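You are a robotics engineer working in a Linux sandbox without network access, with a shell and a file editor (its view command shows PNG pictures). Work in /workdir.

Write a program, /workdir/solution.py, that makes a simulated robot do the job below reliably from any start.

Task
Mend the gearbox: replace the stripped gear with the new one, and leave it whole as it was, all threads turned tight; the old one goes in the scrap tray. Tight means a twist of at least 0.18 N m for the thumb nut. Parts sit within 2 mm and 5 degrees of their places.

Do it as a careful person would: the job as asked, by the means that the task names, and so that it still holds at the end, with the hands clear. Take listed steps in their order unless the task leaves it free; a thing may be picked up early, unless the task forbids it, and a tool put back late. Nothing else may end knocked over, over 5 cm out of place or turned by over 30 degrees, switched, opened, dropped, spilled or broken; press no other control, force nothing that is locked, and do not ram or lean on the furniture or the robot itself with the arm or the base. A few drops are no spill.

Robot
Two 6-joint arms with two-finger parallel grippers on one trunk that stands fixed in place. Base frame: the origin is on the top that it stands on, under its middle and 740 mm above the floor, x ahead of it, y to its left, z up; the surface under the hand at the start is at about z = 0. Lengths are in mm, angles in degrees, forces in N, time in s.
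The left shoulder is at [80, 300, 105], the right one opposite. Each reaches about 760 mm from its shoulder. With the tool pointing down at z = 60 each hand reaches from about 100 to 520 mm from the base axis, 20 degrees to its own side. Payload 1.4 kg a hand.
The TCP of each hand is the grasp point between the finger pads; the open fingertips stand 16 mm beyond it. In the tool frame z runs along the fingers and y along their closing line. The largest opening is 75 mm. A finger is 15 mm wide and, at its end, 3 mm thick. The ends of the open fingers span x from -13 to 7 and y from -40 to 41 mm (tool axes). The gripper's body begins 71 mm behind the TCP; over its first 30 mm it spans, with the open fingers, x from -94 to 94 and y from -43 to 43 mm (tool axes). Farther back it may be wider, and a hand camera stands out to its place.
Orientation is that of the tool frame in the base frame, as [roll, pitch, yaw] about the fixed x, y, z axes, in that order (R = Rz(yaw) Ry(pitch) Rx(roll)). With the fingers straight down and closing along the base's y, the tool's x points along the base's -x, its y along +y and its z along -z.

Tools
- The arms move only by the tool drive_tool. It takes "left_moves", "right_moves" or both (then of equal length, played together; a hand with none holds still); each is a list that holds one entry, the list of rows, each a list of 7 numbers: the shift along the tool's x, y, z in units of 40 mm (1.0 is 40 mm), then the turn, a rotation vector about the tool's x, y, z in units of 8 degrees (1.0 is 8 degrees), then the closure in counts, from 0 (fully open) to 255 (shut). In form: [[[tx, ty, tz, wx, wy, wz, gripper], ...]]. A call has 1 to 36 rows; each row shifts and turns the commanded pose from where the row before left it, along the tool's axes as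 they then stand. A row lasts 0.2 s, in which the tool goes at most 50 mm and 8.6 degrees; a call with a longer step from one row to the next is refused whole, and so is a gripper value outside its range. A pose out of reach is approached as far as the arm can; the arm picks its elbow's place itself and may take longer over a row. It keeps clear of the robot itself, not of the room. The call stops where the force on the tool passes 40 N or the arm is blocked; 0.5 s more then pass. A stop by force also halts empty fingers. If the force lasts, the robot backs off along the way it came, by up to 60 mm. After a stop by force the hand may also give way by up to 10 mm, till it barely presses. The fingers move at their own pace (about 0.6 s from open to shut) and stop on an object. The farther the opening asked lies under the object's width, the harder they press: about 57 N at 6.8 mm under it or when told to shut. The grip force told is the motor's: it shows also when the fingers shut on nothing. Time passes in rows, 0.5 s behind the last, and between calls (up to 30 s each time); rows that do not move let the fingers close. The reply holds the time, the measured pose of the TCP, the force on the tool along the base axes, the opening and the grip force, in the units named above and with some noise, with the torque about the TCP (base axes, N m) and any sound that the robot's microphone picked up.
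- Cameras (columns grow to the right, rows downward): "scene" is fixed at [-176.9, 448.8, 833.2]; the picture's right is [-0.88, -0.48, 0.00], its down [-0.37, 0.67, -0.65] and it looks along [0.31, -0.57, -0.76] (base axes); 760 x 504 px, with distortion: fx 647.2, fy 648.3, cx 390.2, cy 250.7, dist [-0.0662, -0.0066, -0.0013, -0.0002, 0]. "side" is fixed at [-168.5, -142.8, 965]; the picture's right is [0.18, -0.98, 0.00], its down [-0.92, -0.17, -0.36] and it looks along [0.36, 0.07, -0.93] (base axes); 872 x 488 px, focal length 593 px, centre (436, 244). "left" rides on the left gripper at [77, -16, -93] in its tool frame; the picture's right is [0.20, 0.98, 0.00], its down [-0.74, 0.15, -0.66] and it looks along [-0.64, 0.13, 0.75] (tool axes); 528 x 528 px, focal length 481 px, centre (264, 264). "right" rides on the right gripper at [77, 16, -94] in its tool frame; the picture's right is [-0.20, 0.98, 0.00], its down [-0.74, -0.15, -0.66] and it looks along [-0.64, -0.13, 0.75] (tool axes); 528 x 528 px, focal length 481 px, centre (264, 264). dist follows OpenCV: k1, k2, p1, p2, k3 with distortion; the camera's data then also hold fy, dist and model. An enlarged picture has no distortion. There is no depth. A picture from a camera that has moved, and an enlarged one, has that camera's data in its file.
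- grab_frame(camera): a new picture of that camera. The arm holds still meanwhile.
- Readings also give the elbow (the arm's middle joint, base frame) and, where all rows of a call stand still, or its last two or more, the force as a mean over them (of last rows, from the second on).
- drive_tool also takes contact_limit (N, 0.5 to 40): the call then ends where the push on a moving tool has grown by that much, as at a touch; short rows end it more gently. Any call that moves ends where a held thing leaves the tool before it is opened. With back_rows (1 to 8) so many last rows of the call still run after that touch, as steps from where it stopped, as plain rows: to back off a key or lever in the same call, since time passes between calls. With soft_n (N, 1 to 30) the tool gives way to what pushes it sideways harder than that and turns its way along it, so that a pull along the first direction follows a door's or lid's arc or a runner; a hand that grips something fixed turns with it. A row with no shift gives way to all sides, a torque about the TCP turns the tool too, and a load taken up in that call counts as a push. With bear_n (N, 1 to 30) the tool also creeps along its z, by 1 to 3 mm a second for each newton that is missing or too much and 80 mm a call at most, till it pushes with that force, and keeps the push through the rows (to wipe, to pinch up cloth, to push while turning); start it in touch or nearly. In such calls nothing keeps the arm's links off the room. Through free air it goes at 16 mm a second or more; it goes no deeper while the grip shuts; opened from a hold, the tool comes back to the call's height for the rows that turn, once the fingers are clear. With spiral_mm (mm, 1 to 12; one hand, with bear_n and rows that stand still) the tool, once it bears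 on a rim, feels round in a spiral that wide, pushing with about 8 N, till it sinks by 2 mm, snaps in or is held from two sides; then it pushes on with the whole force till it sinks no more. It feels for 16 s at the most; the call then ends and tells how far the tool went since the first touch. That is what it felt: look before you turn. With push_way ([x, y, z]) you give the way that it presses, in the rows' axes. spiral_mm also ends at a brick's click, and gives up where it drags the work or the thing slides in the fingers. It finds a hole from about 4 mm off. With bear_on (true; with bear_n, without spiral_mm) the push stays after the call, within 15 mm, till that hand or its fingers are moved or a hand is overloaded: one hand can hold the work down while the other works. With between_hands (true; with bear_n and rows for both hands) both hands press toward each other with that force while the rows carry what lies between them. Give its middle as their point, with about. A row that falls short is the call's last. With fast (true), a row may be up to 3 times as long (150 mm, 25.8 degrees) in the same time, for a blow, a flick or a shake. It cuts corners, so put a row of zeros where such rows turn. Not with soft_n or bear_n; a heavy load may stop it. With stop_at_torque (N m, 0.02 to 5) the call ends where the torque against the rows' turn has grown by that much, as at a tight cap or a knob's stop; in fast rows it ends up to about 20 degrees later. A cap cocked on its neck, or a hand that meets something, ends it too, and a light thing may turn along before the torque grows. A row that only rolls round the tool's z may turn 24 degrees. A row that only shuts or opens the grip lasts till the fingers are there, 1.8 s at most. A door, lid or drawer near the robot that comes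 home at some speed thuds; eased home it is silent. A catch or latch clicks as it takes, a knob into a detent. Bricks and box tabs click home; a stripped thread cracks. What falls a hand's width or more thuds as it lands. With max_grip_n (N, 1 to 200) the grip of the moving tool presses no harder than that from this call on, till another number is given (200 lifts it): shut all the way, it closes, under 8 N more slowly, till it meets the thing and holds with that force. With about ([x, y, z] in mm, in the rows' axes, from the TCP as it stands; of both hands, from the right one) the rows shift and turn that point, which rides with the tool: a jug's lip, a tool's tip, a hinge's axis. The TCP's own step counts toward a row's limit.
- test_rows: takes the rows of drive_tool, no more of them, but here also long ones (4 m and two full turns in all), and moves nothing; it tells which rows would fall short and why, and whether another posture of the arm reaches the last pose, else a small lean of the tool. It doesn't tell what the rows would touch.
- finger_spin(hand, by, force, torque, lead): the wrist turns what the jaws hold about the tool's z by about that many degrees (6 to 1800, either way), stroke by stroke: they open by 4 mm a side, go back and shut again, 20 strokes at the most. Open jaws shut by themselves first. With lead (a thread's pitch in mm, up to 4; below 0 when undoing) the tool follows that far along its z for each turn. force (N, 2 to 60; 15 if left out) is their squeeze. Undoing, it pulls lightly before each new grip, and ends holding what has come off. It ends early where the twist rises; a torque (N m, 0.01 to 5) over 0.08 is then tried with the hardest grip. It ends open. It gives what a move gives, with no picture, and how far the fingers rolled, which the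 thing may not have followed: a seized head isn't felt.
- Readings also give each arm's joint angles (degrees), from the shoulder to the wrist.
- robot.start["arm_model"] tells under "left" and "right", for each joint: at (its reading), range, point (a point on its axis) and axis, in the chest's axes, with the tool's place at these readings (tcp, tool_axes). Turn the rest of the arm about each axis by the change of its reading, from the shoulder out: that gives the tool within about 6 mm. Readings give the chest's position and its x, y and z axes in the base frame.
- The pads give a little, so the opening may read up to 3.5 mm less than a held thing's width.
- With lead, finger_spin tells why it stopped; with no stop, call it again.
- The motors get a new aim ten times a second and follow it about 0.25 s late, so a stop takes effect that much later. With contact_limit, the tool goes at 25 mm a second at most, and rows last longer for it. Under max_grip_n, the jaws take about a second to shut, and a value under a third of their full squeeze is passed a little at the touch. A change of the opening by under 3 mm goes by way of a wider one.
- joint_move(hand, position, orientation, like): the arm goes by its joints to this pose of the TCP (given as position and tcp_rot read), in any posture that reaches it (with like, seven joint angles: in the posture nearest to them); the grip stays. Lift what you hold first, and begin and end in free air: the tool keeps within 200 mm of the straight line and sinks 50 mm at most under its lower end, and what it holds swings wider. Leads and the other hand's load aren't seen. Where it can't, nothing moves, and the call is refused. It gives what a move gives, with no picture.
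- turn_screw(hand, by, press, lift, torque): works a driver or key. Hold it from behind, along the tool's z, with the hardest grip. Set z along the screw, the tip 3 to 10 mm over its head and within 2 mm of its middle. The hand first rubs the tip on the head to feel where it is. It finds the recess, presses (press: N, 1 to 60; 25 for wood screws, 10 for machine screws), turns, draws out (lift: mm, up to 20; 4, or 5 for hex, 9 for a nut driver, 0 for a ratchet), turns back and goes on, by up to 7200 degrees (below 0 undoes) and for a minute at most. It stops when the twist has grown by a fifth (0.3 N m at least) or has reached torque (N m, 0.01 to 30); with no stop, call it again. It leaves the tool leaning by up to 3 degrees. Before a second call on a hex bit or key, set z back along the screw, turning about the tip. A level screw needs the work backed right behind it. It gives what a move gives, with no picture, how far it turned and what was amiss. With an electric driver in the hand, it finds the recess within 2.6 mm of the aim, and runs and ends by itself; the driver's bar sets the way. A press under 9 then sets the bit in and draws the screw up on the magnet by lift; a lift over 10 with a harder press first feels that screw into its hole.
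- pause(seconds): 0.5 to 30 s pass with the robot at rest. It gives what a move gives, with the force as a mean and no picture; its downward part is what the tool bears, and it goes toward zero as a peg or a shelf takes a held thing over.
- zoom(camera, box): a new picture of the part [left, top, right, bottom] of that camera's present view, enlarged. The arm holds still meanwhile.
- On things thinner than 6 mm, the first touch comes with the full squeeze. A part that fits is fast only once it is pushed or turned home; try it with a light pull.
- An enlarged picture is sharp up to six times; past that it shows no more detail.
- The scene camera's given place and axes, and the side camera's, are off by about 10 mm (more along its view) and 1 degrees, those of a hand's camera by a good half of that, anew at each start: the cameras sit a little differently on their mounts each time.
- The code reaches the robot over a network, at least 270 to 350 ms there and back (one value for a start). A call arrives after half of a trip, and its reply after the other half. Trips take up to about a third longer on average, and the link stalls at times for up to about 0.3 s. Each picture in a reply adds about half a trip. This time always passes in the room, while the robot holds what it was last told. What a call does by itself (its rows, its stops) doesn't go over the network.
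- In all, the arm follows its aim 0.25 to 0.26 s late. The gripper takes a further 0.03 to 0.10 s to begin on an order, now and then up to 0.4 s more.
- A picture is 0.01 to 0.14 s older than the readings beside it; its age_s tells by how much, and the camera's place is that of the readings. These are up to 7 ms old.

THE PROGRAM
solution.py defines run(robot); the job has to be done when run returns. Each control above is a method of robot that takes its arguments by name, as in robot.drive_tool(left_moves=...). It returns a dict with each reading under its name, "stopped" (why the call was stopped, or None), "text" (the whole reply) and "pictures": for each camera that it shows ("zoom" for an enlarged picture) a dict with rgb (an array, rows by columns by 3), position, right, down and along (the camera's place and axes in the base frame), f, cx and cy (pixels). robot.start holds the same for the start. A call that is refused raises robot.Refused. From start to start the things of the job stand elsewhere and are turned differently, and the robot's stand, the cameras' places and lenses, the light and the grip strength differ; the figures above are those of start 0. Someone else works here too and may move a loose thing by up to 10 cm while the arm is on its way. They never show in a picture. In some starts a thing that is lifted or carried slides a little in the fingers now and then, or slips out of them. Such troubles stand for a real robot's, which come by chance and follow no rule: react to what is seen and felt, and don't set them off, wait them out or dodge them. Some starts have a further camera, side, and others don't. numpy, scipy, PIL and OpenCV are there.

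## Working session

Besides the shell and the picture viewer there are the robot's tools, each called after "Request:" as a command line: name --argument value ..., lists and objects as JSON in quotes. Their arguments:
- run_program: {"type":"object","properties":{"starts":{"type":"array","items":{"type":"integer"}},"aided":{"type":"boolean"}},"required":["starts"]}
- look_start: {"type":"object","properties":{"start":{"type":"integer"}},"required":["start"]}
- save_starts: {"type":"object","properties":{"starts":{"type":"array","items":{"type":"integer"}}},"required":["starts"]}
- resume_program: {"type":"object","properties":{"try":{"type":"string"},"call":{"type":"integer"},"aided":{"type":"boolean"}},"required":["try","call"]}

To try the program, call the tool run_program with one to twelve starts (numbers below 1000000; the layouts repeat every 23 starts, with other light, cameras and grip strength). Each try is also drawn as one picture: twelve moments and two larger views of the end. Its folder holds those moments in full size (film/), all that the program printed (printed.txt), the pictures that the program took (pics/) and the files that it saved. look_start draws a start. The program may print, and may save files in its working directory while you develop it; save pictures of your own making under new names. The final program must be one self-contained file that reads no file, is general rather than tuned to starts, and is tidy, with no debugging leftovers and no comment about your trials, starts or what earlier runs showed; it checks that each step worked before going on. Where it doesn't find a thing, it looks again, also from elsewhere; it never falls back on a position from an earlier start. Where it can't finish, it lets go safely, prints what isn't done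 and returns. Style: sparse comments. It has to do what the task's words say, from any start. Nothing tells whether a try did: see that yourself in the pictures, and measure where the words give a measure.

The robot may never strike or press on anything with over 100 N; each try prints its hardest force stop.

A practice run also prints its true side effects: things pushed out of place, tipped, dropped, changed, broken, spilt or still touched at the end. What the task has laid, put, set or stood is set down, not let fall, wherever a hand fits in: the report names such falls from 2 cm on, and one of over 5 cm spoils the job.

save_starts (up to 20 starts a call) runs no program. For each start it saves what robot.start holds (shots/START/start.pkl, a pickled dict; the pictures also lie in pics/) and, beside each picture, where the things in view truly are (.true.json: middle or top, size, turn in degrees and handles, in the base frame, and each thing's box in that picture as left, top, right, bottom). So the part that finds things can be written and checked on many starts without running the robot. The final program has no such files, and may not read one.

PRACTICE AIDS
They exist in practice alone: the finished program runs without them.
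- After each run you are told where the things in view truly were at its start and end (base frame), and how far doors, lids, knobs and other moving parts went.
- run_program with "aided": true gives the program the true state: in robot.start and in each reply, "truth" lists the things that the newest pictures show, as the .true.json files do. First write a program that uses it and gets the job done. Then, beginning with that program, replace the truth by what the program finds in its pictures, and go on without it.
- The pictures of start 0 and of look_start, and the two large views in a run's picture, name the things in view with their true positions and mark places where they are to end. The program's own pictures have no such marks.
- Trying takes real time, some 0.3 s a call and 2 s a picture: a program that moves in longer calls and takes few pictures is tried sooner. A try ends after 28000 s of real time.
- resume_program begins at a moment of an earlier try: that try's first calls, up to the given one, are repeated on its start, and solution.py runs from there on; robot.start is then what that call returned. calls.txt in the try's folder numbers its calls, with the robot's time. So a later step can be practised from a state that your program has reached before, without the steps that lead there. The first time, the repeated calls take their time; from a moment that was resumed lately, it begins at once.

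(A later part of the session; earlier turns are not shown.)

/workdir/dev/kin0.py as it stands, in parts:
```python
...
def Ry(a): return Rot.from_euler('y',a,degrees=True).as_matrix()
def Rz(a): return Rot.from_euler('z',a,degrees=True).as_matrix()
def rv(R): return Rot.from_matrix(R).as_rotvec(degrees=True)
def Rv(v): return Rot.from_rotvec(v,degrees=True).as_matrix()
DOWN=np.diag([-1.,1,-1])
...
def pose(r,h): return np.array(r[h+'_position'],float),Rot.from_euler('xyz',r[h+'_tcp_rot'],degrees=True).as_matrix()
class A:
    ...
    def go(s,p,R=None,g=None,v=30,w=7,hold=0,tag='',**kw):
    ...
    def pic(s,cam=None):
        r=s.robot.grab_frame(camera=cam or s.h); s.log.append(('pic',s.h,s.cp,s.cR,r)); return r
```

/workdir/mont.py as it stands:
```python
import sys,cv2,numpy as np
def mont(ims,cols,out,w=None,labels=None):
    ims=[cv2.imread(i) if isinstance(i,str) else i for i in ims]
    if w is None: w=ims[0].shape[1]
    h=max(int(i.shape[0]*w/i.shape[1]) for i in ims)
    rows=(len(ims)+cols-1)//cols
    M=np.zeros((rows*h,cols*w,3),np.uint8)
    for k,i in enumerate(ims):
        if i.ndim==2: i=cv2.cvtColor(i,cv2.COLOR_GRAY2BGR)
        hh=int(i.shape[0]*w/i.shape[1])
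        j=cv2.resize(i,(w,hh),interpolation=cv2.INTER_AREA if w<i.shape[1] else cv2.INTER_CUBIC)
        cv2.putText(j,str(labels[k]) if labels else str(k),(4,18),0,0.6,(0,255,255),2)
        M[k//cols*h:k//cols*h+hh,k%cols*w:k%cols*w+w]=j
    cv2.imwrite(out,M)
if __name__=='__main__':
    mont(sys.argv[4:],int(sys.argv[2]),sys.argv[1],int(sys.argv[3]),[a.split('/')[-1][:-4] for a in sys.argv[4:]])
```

```bash
cd /workdir; grep . $(ls -d runs/* | tail -1)/printed.txt | sed 's/ w 7.*//' | cut -c1-140
```

```text
1  t 0.9 p [ 398.2 -298.1  131.8] err [0.2 0.  0.1] [-0.  -0.1  0. ] F [-1.1, -0.7, -0.4] [-0.02, 0.03, 0.02]
2  t 2.0 p [ 398.4 -297.9  132.9] err [0.4 0.2 0.2] [-0.  -0.1  0. ] F [-0.9, -0.6, 0.1] [0.04, -0.02, -0.01]
3  t 3.0 p [ 398.6 -298.1  135.2] err [0.6 0.  0.5] [-0.  -0.1  0. ] F [-0.4, -0.2, -0.4] [0.04, 0.02, -0.01]
4  t 4.0 p [ 398.2 -298.4  139. ] err [ 0.2 -0.3  0.3] [-0.  -0.2 -0.1] F [-0.4, 1.0, -0.6] [-0.02, -0.03, 0.0]
5  t 5.1 p [ 398.7 -298.   143. ] err [0.7 0.1 0.3] [-0.  -0.1 -0.1] F [-0.7, 0.4, -1.5] [0.03, -0.05, 0.01]
6  t 6.2 p [ 397.9 -298.4  146.8] err [-0.1 -0.3  0.1] [-0.  -0.1 -0.1] F [-0.8, -0.4, -1.4] [0.02, 0.0, 0.02]
7  t 7.6 p [ 356.5 -297.8  169.5] err [ 18.5   0.3 -11.2] [-0.  -0.1  0. ] F [1.0, 0.0, -0.5] [0.01, 0.0, 0.0]
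     ['right hand out of reach, approached as far as the arm can: row 3 (row 3: joint 4 at its end (1 is at the shoulder); short by 21.0 mm 
8  t 9.0 p [ 414.1 -297.9  120.3] err [ 16.1   0.2 -10.4] [0. 0. 0.] F [-1.5, -0.2, 0.0] [0.02, 0.0, -0.02]
9  t 10.5 p [ 355.7 -298.3  169.6] err [ 17.7  -0.2 -11.1] [-0.  -0.1 -0.1] F [1.8, -0.2, 0.0] [-0.03, 0.01, -0.02]
10  t 11.9 p [ 415.5 -298.1  120.8] err [17.5  0.  -9.9] [0. 0. 0.] F [-1.7, -0.4, -0.2] [-0.01, 0.02, -0.03]
11  t 14.1 p [ 356.3 -297.9  168.6] err [ 18.3   0.2 -12.1] [-0.  -0.1  0. ] F [-1.0, -0.3, 1.3] [-0.02, 0.0, -0.02]
12  t 16.3 p [ 415.5 -297.7  120.7] err [ 17.5   0.4 -10. ] [0. 0. 0.] F [-0.4, -0.2, -0.8] [0.0, 0.02, -0.01]
13  t 19.1 p [ 356.2 -298.2  169.4] err [ 18.2  -0.1 -11.3] [-0.  -0.1  0. ] F [2.1, 0.0, 0.5] [-0.02, -0.03, 0.01]
14  t 21.9 p [ 415.1 -298.3  120. ] err [ 17.1  -0.2 -10.7] [ 0.   0.  -0.1] F [-1.2, 1.0, -0.4] [0.0, 0.02, -0.02]
15  t 23.6 p [ 296.4 -297.5  119.2] err [ 18.4   0.6 -11.5] [ 0.   0.1 -0. ] F [0.6, -0.8, 0.7] [0.0, -0.02, 0.02]
16  t 25.0 p [ 297.2 -298.9   49.7] err [ 19.2  -0.8 -11. ] [-0.  -0.1 -0.1] F [1.0, -0.3, -1.2] [-0.02, -0.02, -0.01]
17  t 26.4 p [ 295.2 -298.1  118.1] err [ 17.2   0.  -12.6] [ 0.   0.1 -0. ] F [0.2, 0.6, -0.4] [0.0, -0.05, 0.0]
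18  t 27.9 p [ 295.6 -298.3  180. ] err [ 17.6  -0.2 -20.7] [-0.  -0.2 -0.1] F [-1.4, 0.6, 0.4] [0.01, -0.01, 0.02]
     ['right hand out of reach, approached as far as the arm can: row 3 (row 3: joint 4 at its end (1 is at the shoulder); short by 10.0 mm 
19  t 29.3 p [ 295.2 -298.   110. ] err [ 17.2   0.1 -20.7] [-0.  -0.1  0. ] F [-0.2, 0.1, -0.4] [0.0, -0.01, -0.02]
20  t 30.8 p [ 295.3 -218.6  109.7] err [ 17.3  -0.5 -21. ] [ 0.2 -0.1  0.1] F [-0.2, -1.3, -0.9] [0.01, -0.02, -0.02]
21  t 32.3 p [ 296.5 -298.4  109.2] err [ 18.5  -0.3 -21.5] [-0.  -0.1 -0.1] F [0.5, -0.5, -0.5] [0.0, 0.0, 0.01]
22  t 33.7 p [ 295.5 -379.3  109.6] err [ 17.5  -1.2 -21.1] [-0.2 -0.2 -0.1] F [-0.4, 0.2, -0.6] [0.01, 0.0, 0.0]
23  t 35.2 p [ 296.3 -298.8  110.4] err [ 18.3  -0.7 -20.3] [-0.  -0.2  0.1] F [2.0, -0.6, -0.4] [0.0, 0.02, 0.03]
24  t 36.6 p [ 296.5 -298.5   40.8] err [ 18.5  -0.4 -19.9] [-0.  -0.2  0.1] F [-0.2, 0.2, 0.0] [-0.01, 0.02, -0.02]
25  t 38.0 p [ 295.9 -297.5  109.2] err [ 17.9   0.6 -21.5] [-0.  -0.1  0. ] F [-1.0, 0.5, -0.7] [0.01, 0.0, 0.0]
26  t 39.6 p [ 295.6 -297.7  179.3] err [ 17.6   0.4 -21.4] [-0.  -0.2  0. ] F [-1.4, -0.3, -1.4] [0.0, -0.03, -0.01]
27  t 41.1 p [ 295.6 -298.   110.7] err [ 17.6   0.1 -20. ] [-0.  -0.2  0. ] F [0.5, 0.7, 0.6] [-0.01, -0.02, -0.03]
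28  t 42.5 p [ 295.1 -218.6  110.2] err [ 17.1  -0.5 -20.5] [ 0.2 -0.1  0.1] F [0.0, 0.8, -0.8] [0.02, -0.01, -0.01]
29  t 44.0 p [ 296.3 -297.6  109. ] err [ 18.3   0.5 -21.7] [-0.  -0.1 -0.1] F [0.2, -0.7, -0.1] [0.0, 0.0, -0.03]
30  t 45.4 p [ 295.9 -377.9  109.8] err [ 17.9   0.2 -20.9] [-0.2 -0.2 -0.2] F [-0.6, 0.1, 0.2] [0.04, 0.01, 0.0]
31  t 49.2 p [218.   59.2 118.8] err [ 18.   -0.8 -21.2] [ 0.16 -0.39 -0.5 ] F [0.4, -1.9, -1.3] [0.01, 0.0, -0.01]
32 [2, 0, 0] t 50.2 p [219.6  59.6 118.7] err [ 17.6  -0.4 -21.3] [ 0.26 -0.43 -0.2 ] F [0.4, -0.2, -0.1] [0.03, 0.01, -0.02]
33 [2, 0, 0] t 51.2 p [221.5  59.7 118.7] err [ 17.5  -0.3 -21.3] [ 0.26 -0.43 -0.2 ] F [-0.7, -0.2, -0.9] [0.01, 0.0, 0.01]
34 [2, 0, 0] t 52.3 p [223.   58.3 118.1] err [ 17.   -1.7 -21.9] [ 0.17 -0.39 -0.2 ] F [-0.7, -0.3, -0.2] [-0.01, 0.02, 0.03]
35 [2, 0, 0] t 53.4 p [225.1  59.  118. ] err [ 17.1  -1.  -22. ] [ 0.26 -0.43 -0.2 ] F [0.2, -0.9, -1.1] [0.02, -0.01, -0.01]
36 [-2, 0, 0] t 54.4 p [223.9  59.1 117.8] err [ 17.9  -0.9 -22.2] [ 0.17 -0.39 -0.  ] F [0.2, -0.1, -0.2] [0.02, -0.02, 0.0]
37 [-2, 0, 0] t 55.5 p [221.8  59.1 117.5] err [ 17.8  -0.9 -22.5] [ 0.07 -0.35 -0.  ] F [0.8, 0.8, -0.4] [0.03, -0.02, 0.04]
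38 [-2, 0, 0] t 56.5 p [220.1  58.9 117.3] err [ 18.1  -1.1 -22.7] [ 0.07 -0.35 -0.  ] F [1.7, 1.1, 1.5] [0.03, 0.03, 0.02]
39 [-2, 0, 0] t 57.6 p [218.3  59.3 117.3] err [ 18.3  -0.7 -22.7] [ 0.02 -0.22 -0.  ] F [0.8, 1.3, 0.0] [-0.02, -0.02, 0.02]
40 [-2, 0, 0] t 58.7 p [216.8  59.6 118.5] err [ 18.8  -0.4 -21.5] [ 0.11 -0.26  0.1 ] F [0.0, -0.6, -0.1] [0.03, -0.01, -0.02]
41 [-2, 0, 0] t 59.7 p [214.7  59.3 117.4] err [ 18.7  -0.7 -22.6] [-0.17 -0.15  0.1 ] F [0.1, -1.4, -0.2] [-0.01, 0.0, 0.04]
42 [0, 0, -2] t 60.8 p [214.2  59.5 116.1] err [ 18.2  -0.5 -21.9] [-0.07 -0.19  0.1 ] F [-0.8, -0.6, -1.1] [-0.01, -0.01, 0.06]
43 [0, 0, -2] t 61.9 p [214.3  59.2 114.6] err [ 18.3  -0.8 -21.4] [-0.07 -0.19  0.1 ] F [0.9, 2.6, 0.4] [-0.02, 0.01, -0.02]
44 [0, 0, -2] t 62.9 p [214.   58.8 112.1] err [ 18.   -1.2 -21.9] [-0.17 -0.15  0.1 ] F [0.6, 2.1, 0.9] [-0.01, 0.01, -0.05]
45 [0, 0, -2] t 64.0 p [214.3  59.5 110.6] err [ 18.3  -0.5 -21.4] [-0.07 -0.19  0.1 ] F [-0.7, -1.8, -1.3] [0.04, 0.02, -0.02]
46 [0, 0, -2] t 65.2 p [213.9  59.4 107.2] err [ 17.9  -0.6 -22.8] [-0.17 -0.15  0.1 ] F [1.2, 2.4, -0.1] [-0.05, -0.01, -0.04]
47 [0, 0, 2] t 66.3 p [214.6  60.2 110.4] err [ 18.6   0.2 -21.6] [ 0.11 -0.26 -0.  ] F [-0.7, -1.4, -0.6] [-0.02, -0.02, 0.03]
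48 [0, 0, 2] t 67.3 p [214.4  60.4 112.7] err [ 18.4   0.4 -21.3] [ 0.11 -0.26 -0.  ] F [-1.0, -0.7, 0.4] [0.02, 0.0, -0.01]
49 [0, 0, 2] t 68.3 p [214.6  60.3 115. ] err [ 18.6   0.3 -21. ] [ 0.2 -0.3 -0. ] F [-1.4, -0.4, -0.5] [0.02, 0.0, -0.01]
50 [0, 0, 2] t 69.4 p [214.5  59.9 116.6] err [ 18.5  -0.1 -21.4] [ 0.11 -0.26 -0.  ] F [-1.4, -0.9, -0.2] [0.01, -0.02, -0.01]
51 [0, 0, 2] t 70.5 p [214.7  60.2 119. ] err [ 18.7   0.2 -21. ] [ 0.2 -0.3 -0. ] F [-0.4, -0.8, -0.1] [0.01, 0.01, -0.02]
52 [0, 0, 2] t 71.6 p [214.4  59.7 119.8] err [ 18.4  -0.3 -22.2] [ 0.11 -0.26 -0.  ] F [-0.3, -0.5, -0.9] [0.04, 0.0, -0.01]
53 [0, 0, 2] t 72.6 p [213.9  59.3 120.9] err [ 17.9  -0.7 -23.1] [ 0.02 -0.22  0.1 ] F [0.5, -0.8, -0.1] [-0.01, 0.03, -0.02]
54 [0, 0, 2] t 73.7 p [213.1  58.5 122.2] err [ 17.1  -1.5 -23.8] [ 0.35 -0.47  0.1 ] F [1.4, 0.8, -0.4] [0.0, -0.01, 0.06]
55 [0, 2, 0] t 74.8 p [213.   58.4 122.2] err [ 17.   -3.6 -23.8] [ 0.35 -0.47  0.1 ] F [-0.2, 1.4, 0.0] [-0.01, 0.0, -0.01]
     ['right hand out of reach, approached as far as the arm can: row 1 (row 1: joint 4 at its end (1 is at the shoulder); short by 4.0 mm a
56 [0, 2, 0] t 75.8 p [213.1  59.8 122.8] err [ 17.1  -4.2 -23.2] [ 0.54 -0.54  0.2 ] F [0.2, -0.9, -0.2] [-0.02, -0.01, 0.03]
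57 [0, 2, 0] t 76.9 p [213.1  61.1 122.2] err [ 17.1  -4.9 -23.8] [ 0.54 -0.54  0.2 ] F [0.0, 0.0, -0.4] [-0.01, -0.02, 0.0]
58 [0, 2, 0] t 78.0 p [213.   63.6 121. ] err [ 17.   -4.4 -25. ] [ 0.54 -0.54  0.2 ] F [-1.3, -3.3, -0.8] [0.01, 0.0, 0.01]
59 [0, -2, 0] t 79.0 p [213.3  62.7 121.1] err [ 17.3  -3.3 -24.9] [ 0.44 -0.5   0.2 ] F [0.6, 1.3, 0.8] [0.01, 0.0, 0.03]
60 [0, -2, 0] t 80.0 p [212.6  59.7 121.3] err [ 16.6  -4.3 -24.7] [ 0.26 -0.43  0.1 ] F [0.0, 0.9, 2.1] [0.01, 0.05, -0.02]
61 [0, -2, 0] t 81.1 p [212.8  59.  122.1] err [ 16.8  -3.  -23.9] [ 0.26 -0.43 -0.  ] F [0.9, 1.5, -0.4] [-0.01, -0.01, 0.0]
62 [0, -2, 0] t 82.1 p [212.1  56.8 121.7] err [ 16.1  -3.2 -24.3] [ 0.26 -0.43 -0.  ] F [0.2, 0.1, 0.2] [-0.02, 0.01, -0.03]
63 [0, -2, 0] t 83.2 p [212.1  54.5 122.1] err [ 16.1  -3.5 -23.9] [ 0.26 -0.43 -0.  ] F [0.7, 1.0, 0.9] [0.0, 0.0, 0.03]
64  t 86.7 p [ 294.4 -300.6  105.9] err [ 16.4  -2.5 -24.8] [ 0.2 -0.4  0. ] F [-0.8, -0.4, 0.3] [0.02, 0.02, 0.0]
65  t 88.3 p [ 414.7 -300.8  106.4] err [ 16.7  -2.7 -24.3] [ 0.2 -0.4  0.2] F [-1.0, 0.7, -0.9] [-0.01, -0.04, 0.03]
66 jm t 89.7 p [ 298.5 -298.5  130.4] err [ 0.5 -0.4 -0.3] [-0.1 -0.2 -0.2] F [1.1, -1.0, -0.3] [0.05, 0.0, 0.0]
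67  t 90.7 p [ 298.4 -298.4  130.4] err [ 0.4 -0.3 -0.3] [-0.1 -0.1 -0.1] F [1.3, 1.7, 0.0] [0.01, 0.0, 0.0]
68  t 91.7 p [ 297.3 -298.4  139.9] err [-0.7 -0.3 -0.8] [-0.   0.  -0.2] F [-0.3, -0.6, -0.4] [0.02, 0.0, 0.0]
69  t 92.8 p [ 297.3 -297.9  131. ] err [-0.7  0.2  0.3] [-0.1  0.  -0.2] F [0.2, 0.4, 0.6] [-0.02, 0.0, 0.03]
```

```bash
cd /workdir; cat >> dev/kin0.py <<'E'
    def zoom(s,cam,X,r):
        if cam in ('left','right'):
            st=s.robot.start;p0=st['pictures'][cam];P,R=pose(st,cam);P1,R1=pose(s.r,cam);M=R1@R.T
            p=dict(p0,position=P1+M@(p0['position']-P),right=M@p0['right'],down=M@p0['down'],along=M@p0['along'])
        else: p=s.robot.start['pictures'][cam]
        c,d=proj(p,X);h=r*p['f']/d;H,W=p['rgb'].shape[:2]
        return s.zbox(cam,[int(np.clip(c[0]-h,0,W-10)),int(np.clip(c[1]-h,0,H-10)),int(np.clip(c[0]+h,10,W)),int(np.clip(c[1]+h,10,H))])
    def zbox(s,cam,box):
        r=s.robot.zoom(camera=cam,box=box); s.log.append(('zoom '+cam,s.h,s.cp,s.cR,r)); return r
def proj(p,X):
    d=np.array(X,float)-p['position']
    return np.stack([p['cx']+p['f']*(d@p['right'])/(d@p['along']),p['cy']+p['f']*(d@p['down'])/(d@p['along'])],-1), d@p['along']
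def run(robot):
    log=[]
    try: exp(robot,log)
    finally: pickle.dump(log,open('log.pkl','wb')); print(' '*1500)
E
cat > dev/e1.py <<'E'
def exp(robot,log):
    T={t['name']:t for t in robot.start['truth']}
    a=A(robot,'right',log);b=A(robot,'left',log)
    c=np.array(T['thumb nut']['centre'])
    a.go([330,-450,130],Rz(-30)@DOWN)
    a.pic()
    for g in (128,200,255):
        a.go(a.cp,g=g,hold=3);a.pic()
    a.zbox('right',[176,130,352,306])
    a.go(a.cp,g=0,hold=3)
    a.go([330,-250,140],DOWN)
    for yaw in (-10,35,80,125,165):
        a.go([c[0],c[1],150],Rz(yaw)@DOWN);a.pic()
    a.go([c[0],c[1],150],Rz(80)@DOWN)
    a.go([300,-50,140],Rz(0)@DOWN)
    b.go([300,300,150])
    b.go([330,200,190],Rz(-100)@Ry(-50)@DOWN)
    b.pic()
    a.go([300,-50,140],Rz(90)@DOWN)
    b.pic()
    a.go([300,-50,140],g=200,hold=3)
    b.pic()
    a.zoom('left',a.p,40)
    a.go([300,-50,140],Rz(0)@DOWN)
    a.zoom('left',a.p,40)
    a.zoom('scene',a.p+[0,0,120],170)
E
cat dev/kin0.py dev/e1.py > solution.py
cat > last.sh <<'E'
d=$(ls -d /workdir/runs/* | sort -V | tail -1); echo $d; grep '[^ ]' $d/printed.txt | cut -c1-${1:-220}
E
```

```text
(no output)
```

Request:
run_program --starts '[9]' --aided true

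```text
start 9: the program ran to its end; ended at 52 s after 34 calls; force stops 0; side effects: none; picture: runs/006_start9/film.png
truly, at the start (base frame, mm): wrist gearbox middle [171.0, -123.0, 46.0], turned -101.0 degrees; steel pinion middle [178.0, -89.0, 56.0], turned -86.0 degrees; output gear middle [162.0, -168.0, 56.0], turned -92.0 degrees; new gear middle [288.0, -278.0, 10.0], turned -74.0 degrees; clear cover middle [171.0, -123.0, 76.0], turned -101.0 degrees; thumb nut middle [171.0, -123.0, 93.0], turned -101.0 degrees; stripped gear middle [171.0, -123.0, 56.0], turned -101.0 degrees; scrap tray top [210.0, 130.0, 4.0], turned -90.0 degrees; lid middle [525.0, 190.0, 153.0], turned -80.0 degrees; penetrating oil can middle [525.0, 190.0, 81.0], turned -80.0 degrees; leaflet middle [520.0, -168.0, 133.0], turned -89.0 degrees; spacer sleeve middle [260.0, 240.0, 15.0], turned -80.0 degrees; scrap tray middle [210.0, 130.0, 15.0], turned -90.0 degrees; parts bin middle [525.0, -560.0, 63.0], turned -90.0 degrees; parts bin middle [525.0, 680.0, 63.0], turned -93.0 degrees
truly, at the end (base frame, mm): wrist gearbox middle [171.0, -123.0, 46.0], turned -101.0 degrees; steel pinion middle [178.0, -89.0, 56.0], turned -86.0 degrees; output gear middle [162.0, -168.0, 56.0], turned -92.0 degrees; new gear middle [288.0, -278.0, 10.0], turned -74.0 degrees; clear cover middle [171.0, -123.0, 76.0], turned -101.0 degrees; thumb nut middle [171.0, -123.0, 93.0], turned -101.0 degrees; stripped gear middle [171.0, -123.0, 56.0], turned -101.0 degrees; scrap tray top [210.0, 130.0, 4.0], turned -90.0 degrees; spacer sleeve middle [260.0, 240.0, 15.0], turned -80.0 degrees; lid middle [525.0, 190.0, 153.0], turned -80.0 degrees; scrap tray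 middle [210.0, 130.0, 15.0], turned -90.0 degrees; penetrating oil can middle [525.0, 190.0, 81.0], turned -80.0 degrees; leaflet middle [520.0, -168.0, 133.0], turned -89.0 degrees
 -0.05  0.4 ] F [-0.8, -0.3, -0.6] [-0.01, 0.01, 0.01] w 75.0 0.0 None []
23  t 34.4 p [299.8 -49.8 140.4] err [-0.2  0.2  0.4] [ 0.2 -0.3  0.3] F [-1.5, -0.5, -0.9] [0.01, 0.02, 0.03] w 75.0 0.0 None []
24  t 36.2 p [300.1 299.5 148.7] err [ 0.1 -0.5 -1.3] [0. 0. 0.] F [1.5, -0.9, 0.9] [0.0, -0.04, -0.02] w 74.8 0.1 None []
25  t 40.1 p [327.9 210.9 184.4] err [-2.1 10.9 -5.6] [ 5.36  3.49 10.83] F [-0.8, 0.7, -0.2] [0.04, -0.01, 0.02] w 74.8 0.0 None []
     ['left hand out of reach, approached as far as the arm can: row 15 (row 15: joint 4 at its end (1 is at the shoulder); short by 5.0 mm and 6.0 degrees)']
27  t 44.1 p [299.8 -50.5 140.3] err [-0.2 -0.5  0.3] [-0.1 -0.1 -0.3] F [1.1, 1.9, 0.0] [0.01, 0.04, 0.0] w 75.0 0.0 None []
29  t 46.6 p [299.5 -49.9 140.5] err [-0.5  0.1  0.5] [ 0.  -0.1  0. ] F [0.9, 0.3, 0.4] [0.03, 0.0, -0.01] w 16.0 0.0 None []
32  t 51.2 p [299.2 -49.6 140.3] err [-0.8  0.4  0.3] [-0.1 -0.   0.2] F [1.8, 1.8, 0.9] [0.02, 0.01, 0.04] w 16.0 0.0 None []
```

```bash
cd /workdir; sh last.sh; python3 mont.py v/a.png 4 480 $(ls runs/006*/pics/*.png | tail -n +5)
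```

```text
/workdir/runs/006_start9
1  t 1.9 p [ 328.3 -451.   129.5] err [-1.7 -1.  -0.5] [ 0.14  0.04 -0.2 ] F [-1.9, 1.6, -0.2] [0.02, -0.04, -0.01] w 75.2 0.1 None []
3  t 4.2 p [ 328.6 -450.7  129.6] err [-1.4 -0.7 -0.4] [ 0.05  0.09 -0.3 ] F [-0.2, 0.2, 0.0] [-0.01, 0.0, 0.04] w 37.3 0.0 None []
5  t 6.6 p [ 328.5 -450.9  129.7] err [-1.5 -0.9 -0.3] [-0.   0.  -0.3] F [-0.4, -0.5, 0.5] [-0.02, 0.01, 0.04] w 15.9 0.1 None []
7  t 8.9 p [ 328.8 -450.3  129.8] err [-1.2 -0.3 -0.2] [ 0.  -0.   0.1] F [0.0, 0.5, -1.2] [-0.01, -0.03, 0.02] w 0.0 41.1 None []
10  t 12.0 p [ 329.  -451.5  129.9] err [-1.  -1.5 -0.1] [ 0.  -0.  -0.1] F [0.0, -0.2, 0.3] [-0.03, 0.01, 0.0] w 75.0 0.0 None []
11  t 14.2 p [ 330.1 -249.   140.3] err [0.1 1.  0.3] [ 0.3 -0.1  0. ] F [-1.2, -0.5, -0.2] [0.02, -0.02, -0.01] w 75.0 0.0 None []
12  t 16.5 p [ 171.4 -123.   149.9] err [ 0.4  0.  -0.1] [ 0.18 -0.13  0.1 ] F [0.1, 1.2, 0.2] [0.01, 0.0, -0.01] w 75.0 0.2 None []
14  t 19.3 p [ 170.6 -123.1  149.8] err [-0.4 -0.1 -0.2] [-0.11  0.16 -0.  ] F [-0.6, -0.5, -0.3] [0.01, -0.01, -0.02] w 75.0 0.0 None []
16  t 22.1 p [ 171.1 -122.7  149.7] err [ 0.1  0.3 -0.3] [ 0.02  0.1  -0.2 ] F [-0.3, 0.6, 0.8] [-0.05, -0.03, -0.01] w 75.0 0.0 None []
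18  t 24.8 p [ 171.  -122.6  149.5] err [ 0.   0.4 -0.5] [ 0.28 -0.05 -0.2 ] F [0.2, 1.0, 0.5] [0.01, -0.01, 0.01] w 75.0 0.0 None []
20  t 27.2 p [ 170.9 -122.2  150.1] err [-0.1  0.8  0.1] [ 0.26 -0.17 -0.3 ] F [0.7, 0.0, 0.4] [-0.03, -0.01, -0.04] w 75.0 0.1 None []
22  t 31.1 p [ 170.9 -123.7  149.7] err [-0.1 -0.7 -0.3] [-0.31 -0.05  0.4 ] F [-0.8, -0.3, -0.6] [-0.01, 0.01, 0.01] w 75.0 0.0 None []
23  t 34.4 p [299.8 -49.8 140.4] err [-0.2  0.2  0.4] [ 0.2 -0.3  0.3] F [-1.5, -0.5, -0.9] [0.01, 0.02, 0.03] w 75.0 0.0 None []
24  t 36.2 p [300.1 299.5 148.7] err [ 0.1 -0.5 -1.3] [0. 0. 0.] F [1.5, -0.9, 0.9] [0.0, -0.04, -0.02] w 74.8 0.1 None []
25  t 40.1 p [327.9 210.9 184.4] err [-2.1 10.9 -5.6] [ 5.36  3.49 10.83] F [-0.8, 0.7, -0.2] [0.04, -0.01, 0.02] w 74.8 0.0 None []
     ['left hand out of reach, approached as far as the arm can: row 15 (row 15: joint 4 at its end (1 is at the shoulder); short by 5.0 mm and 6.0 degrees)']
27  t 44.1 p [299.8 -50.5 140.3] err [-0.2 -0.5  0.3] [-0.1 -0.1 -0.3] F [1.1, 1.9, 0.0] [0.01, 0.04, 0.0] w 75.0 0.0 None []
29  t 46.6 p [299.5 -49.9 140.5] err [-0.5  0.1  0.5] [ 0.  -0.1  0. ] F [0.9, 0.3, 0.4] [0.03, 0.0, -0.01] w 16.0 0.0 None []
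32  t 51.2 p [299.2 -49.6 140.3] err [-0.8  0.4  0.3] [-0.1 -0.   0.2] F [1.8, 1.8, 0.9] [0.02, 0.01, 0.04] w 16.0 0.0 None []
```

View /workdir/v/a.png

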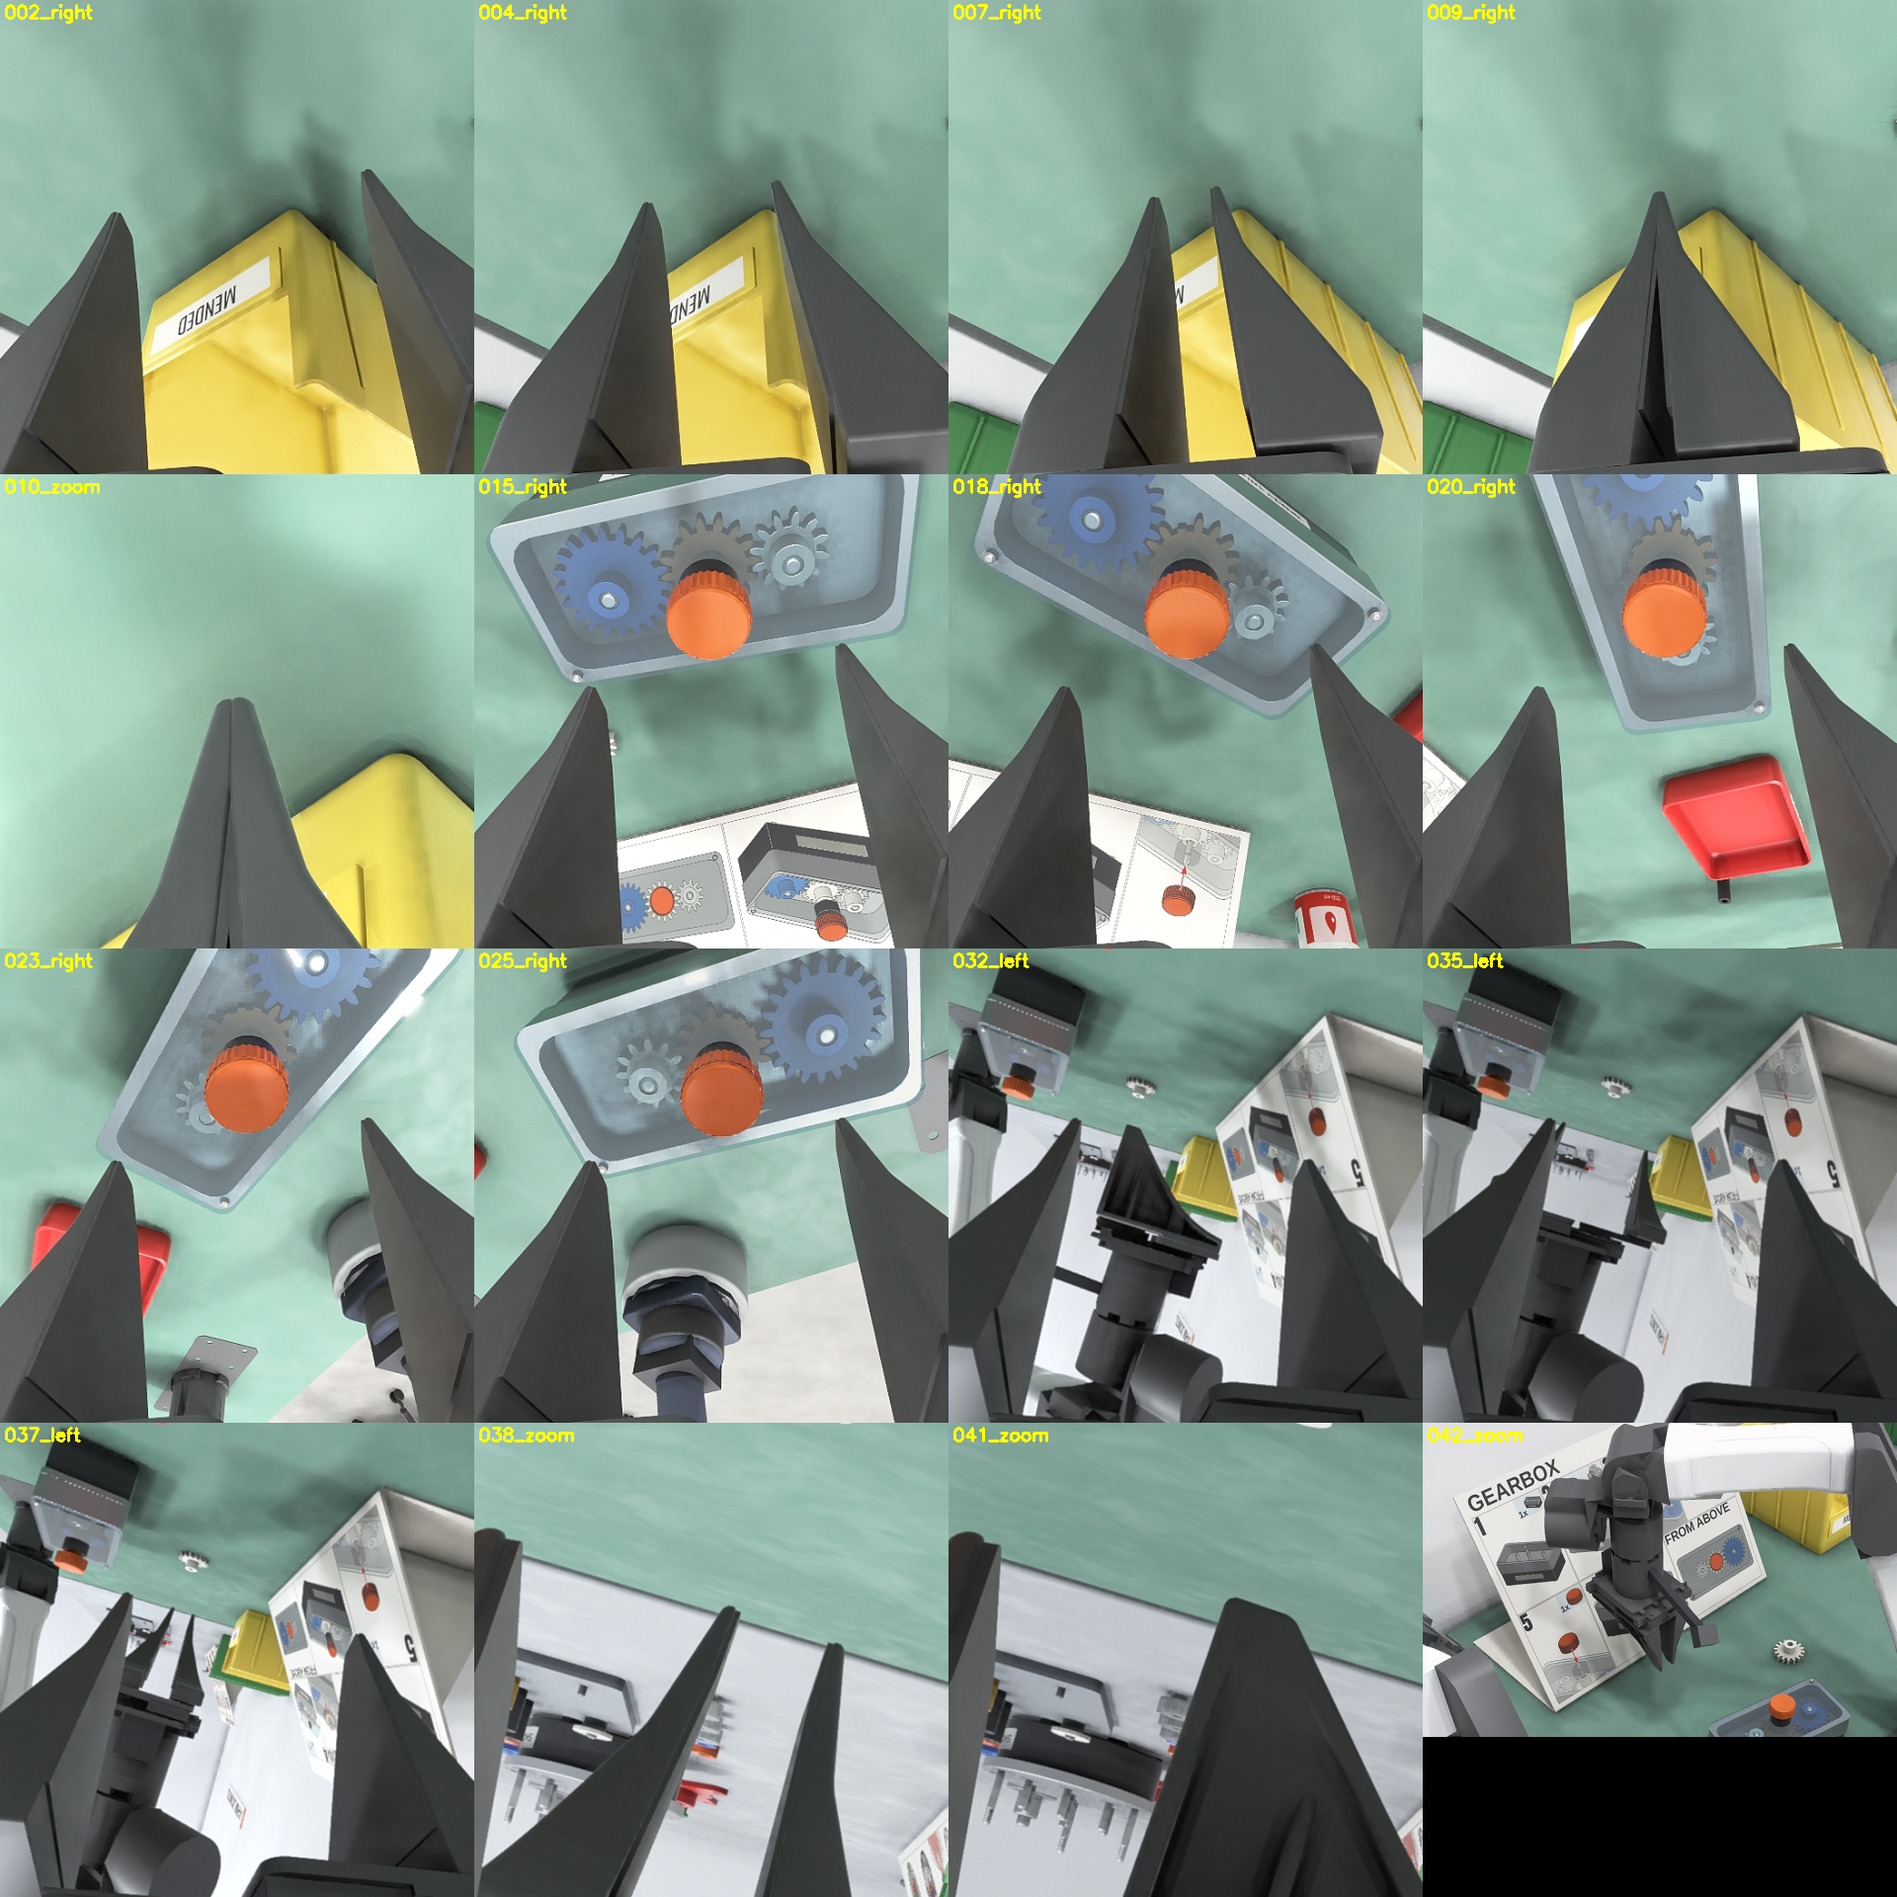

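```bash
cd /workdir; cat > dev/fit0.py <<'E'
def axes(p): return np.stack([p['right'],p['down'],p['along']],1)
def ortho(M):
    u,_,v=np.linalg.svd(M);return u@v
def px(p,X): return np.stack([p['cx']+p['f']*X[...,0]/X[...,2],p['cy']+p['f']*X[...,1]/X[...,2]],-1)-0.5
def circle(x,y,z,r,n=None):
    n=n or max(16,int(r*4));a=np.arange(n)*2*np.pi/n
    return np.c_[x+r*np.cos(a),y+r*np.sin(a),np.full(n,z),-np.sin(a),np.cos(a),np.zeros(n)]
def seg(a,b,n):
    a,b=np.array(a,float),np.array(b,float);t=(np.arange(n)[:,None]+.5)/n
    return np.c_[a+t*(b-a),np.tile((b-a)/np.linalg.norm(b-a),(n,1))]
def rrect(a,b,r,z):
    o=[seg([-a+r,s*b,z],[a-r,s*b,z],50) for s in(-1,1)]+[seg([s*a,-b+r,z],[s*a,b-r,z],22) for s in(-1,1)]
    c=circle(0,0,z,r,32);c=c[np.arange(32)%8>0];c[:,0]+=np.sign(c[:,0])*(a-r);c[:,1]+=np.sign(c[:,1])*(b-r)
    return np.vstack(o+[c])
def rect_view(p,R,t,z,x0,x1,y0,y1,k):
    X,Y=np.meshgrid(np.arange(x0,x1,1/k),np.arange(y1,y0,-1/k))
    uv=px(p,np.stack([X,Y,X*0+z],-1)@R.T+t).astype(np.float32)
    return cv2.remap(p['rgb'],uv[...,0],uv[...,1],cv2.INTER_CUBIC)
def efit(p,model,R,t,g=None,rng=(10,5,3,2),gs=1.0):
    g=np.zeros(0) if g is None else np.array(g,float);g0=g.copy()
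    im=cv2.GaussianBlur(p['rgb'].astype(np.float32),(0,0),0.8);H,W=im.shape[:2]
    for r in rng:
      for rep in range(2):
        M=model(g);X=M[:,:3]@R.T+t;uv=px(p,X);d=px(p,X+0.1*M[:,3:]@R.T)-uv;d/=np.linalg.norm(d,axis=1)[:,None];n=np.c_[-d[:,1],d[:,0]]
        s=np.arange(-r-.5,r+.6,.25);S=(uv[:,None]+n[:,None]*s[None,:,None]).astype(np.float32)
        v=cv2.remap(im,S[...,0],S[...,1],cv2.INTER_CUBIC);G=np.linalg.norm(v[:,4:]-v[:,:-4],axis=2);s=s[2:-2]
        ok=(uv.min(1)>r+2)&(uv[:,0]<W-r-2)&(uv[:,1]<H-r-2)
        pk=np.zeros_like(G,bool);pk[:,1:-1]=(G[:,1:-1]>G[:,2:])&(G[:,1:-1]>=G[:,:-2])
        Wt=pk*ok[:,None]*G**2/(G**2+64)
        J=[]
        for k in range(6+len(g)):
            e=np.zeros(6+len(g));e[k]=.01
            J.append(((px(p,model(g+e[6:])[:,:3]@(R@Rv(e[3:6])).T+t+e[:3])-uv)*n).sum(1)*100)
        J=np.array(J).T;x=np.zeros(J.shape[1]);Pr=np.diag([1e-3]*6+[1/gs**2]*len(g))
        for sg in np.geomspace(r*.6,max(.6,r*.15),8):
            e=s[None]-(J@x)[:,None];w=Wt*np.exp(-e**2/2/sg**2);w/=w.sum(1,keepdims=True)+.15
            x=np.linalg.solve((J.T*w.sum(1))@J/sg**2+Pr,J.T@(w@s)/sg**2-Pr@np.r_[np.zeros(6),g-g0])
        R=R@Rv(x[3:6]);t=t+x[:3];g=g+x[6:]
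    return R,t,g,w.sum()/ok.sum()
def overlay(p,M,R,t,k=2):
    im=cv2.resize(p['rgb'][...,::-1],None,fx=k,fy=k,interpolation=cv2.INTER_CUBIC)
    for u in (px(p,M[:,:3]@R.T+t)+.5)*k-.5: cv2.circle(im,(int(round(u[0]*8)),int(round(u[1]*8))),6,(0,0,255),-1,cv2.LINE_AA,3)
    return im
def loadpic(f):
    import json
    p={k:np.array(v) if isinstance(v,list) else v for k,v in json.load(open(f[:-4]+'.json')).items()};p['rgb']=cv2.imread(f)[...,::-1].copy();return p
def orange(p):
    h=cv2.cvtColor(p['rgb'],cv2.COLOR_RGB2HSV);m=((h[...,0]>3)&(h[...,0]<16)&(h[...,1]>110)&(h[...,2]>80)).astype(np.uint8)
    n,l,st,c=cv2.connectedComponentsWithStats(m);k=1+st[1:,4].argmax();return c[k],st[k]
def init_box(p,c,yaw):
    A_=ortho(axes(p));R=A_.T@Rz(yaw);t=A_.T@(np.array([c[0],c[1],0])-p['position'])
    u,st=orange(p);X=R@[0,0,96]+t
    return R,t+np.r_[(u-px(p,X))*X[2]/p['f'],0]
E
cat > dev/m1.py <<'E'
exec(open('dev/kin0.py').read());exec(open('dev/fit0.py').read())
import glob,sys;sys.path.insert(0,'.')
from mont import mont
def model(g):
    return np.vstack([rrect(82,40,g[0],68),rrect(g[1],g[2],g[3],68),circle(g[4],0,66,g[6]),circle(g[5],0,66,g[6]),circle(0,0,102,g[7])])
ims=[]
for f,c,y in [('runs/003_start19/pics/005_zoom.png',(174,165),-87)]+[(f'runs/006_start9/pics/{k:03d}_right.png',(171,-123),-101) for k in (15,18,25)]:
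    p=loadpic(f);R,t=init_box(p,c,y);g0=[10,76,34,14,-35.4,45.4,9,15]
    R,t,_,sc=efit(p,lambda g:model(g0),R,t,rng=(25,15,8,5))
    R,t,g,sc=efit(p,model,R,t,g0,rng=(5,3,2))
    A_=axes(p);print(g,sc,A_@(t+R@[0,0,93])+p['position'],rv(A_@R@Rz(-y)))
    ims.append(overlay(p,model(g),R,t)[:760,:1056] if 'right' in f else overlay(p,model(g),R,t)[90:850,300:1356])
mont(ims,2,'v/a.png',950)
E
python3 dev/m1.py
```

```text
[  8.29  77.34  33.29  12.58 -35.48  45.45   8.82  15.21] 0.852418396209485 [163.56 172.81  97.11] [0.55 0.45 0.2 ]
[  8.29  77.39  33.15  12.63 -35.48  45.57   8.9   15.09] 0.8238813542496601 [ 171.4  -123.55   93.84] [1.   1.6  1.12]
[  8.07  77.38  33.22  12.67 -35.65  45.35   8.91  15.07] 0.8018909662685179 [ 170.8  -122.08   93.52] [1.22 1.98 1.28]Traceback (most recent call last):
  File "/workdir/dev/m1.py", line 10, in <module>
    R,t,g,sc=efit(p,model,R,t,g0,rng=(5,3,2))
             ~~~~^^^^^^^^^^^^^^^^^^^^^^^^^^^^
  File "<string>", line 33, in efit
ValueError: operands could not be broadcast together with shapes (474,2) (472,2) 
```

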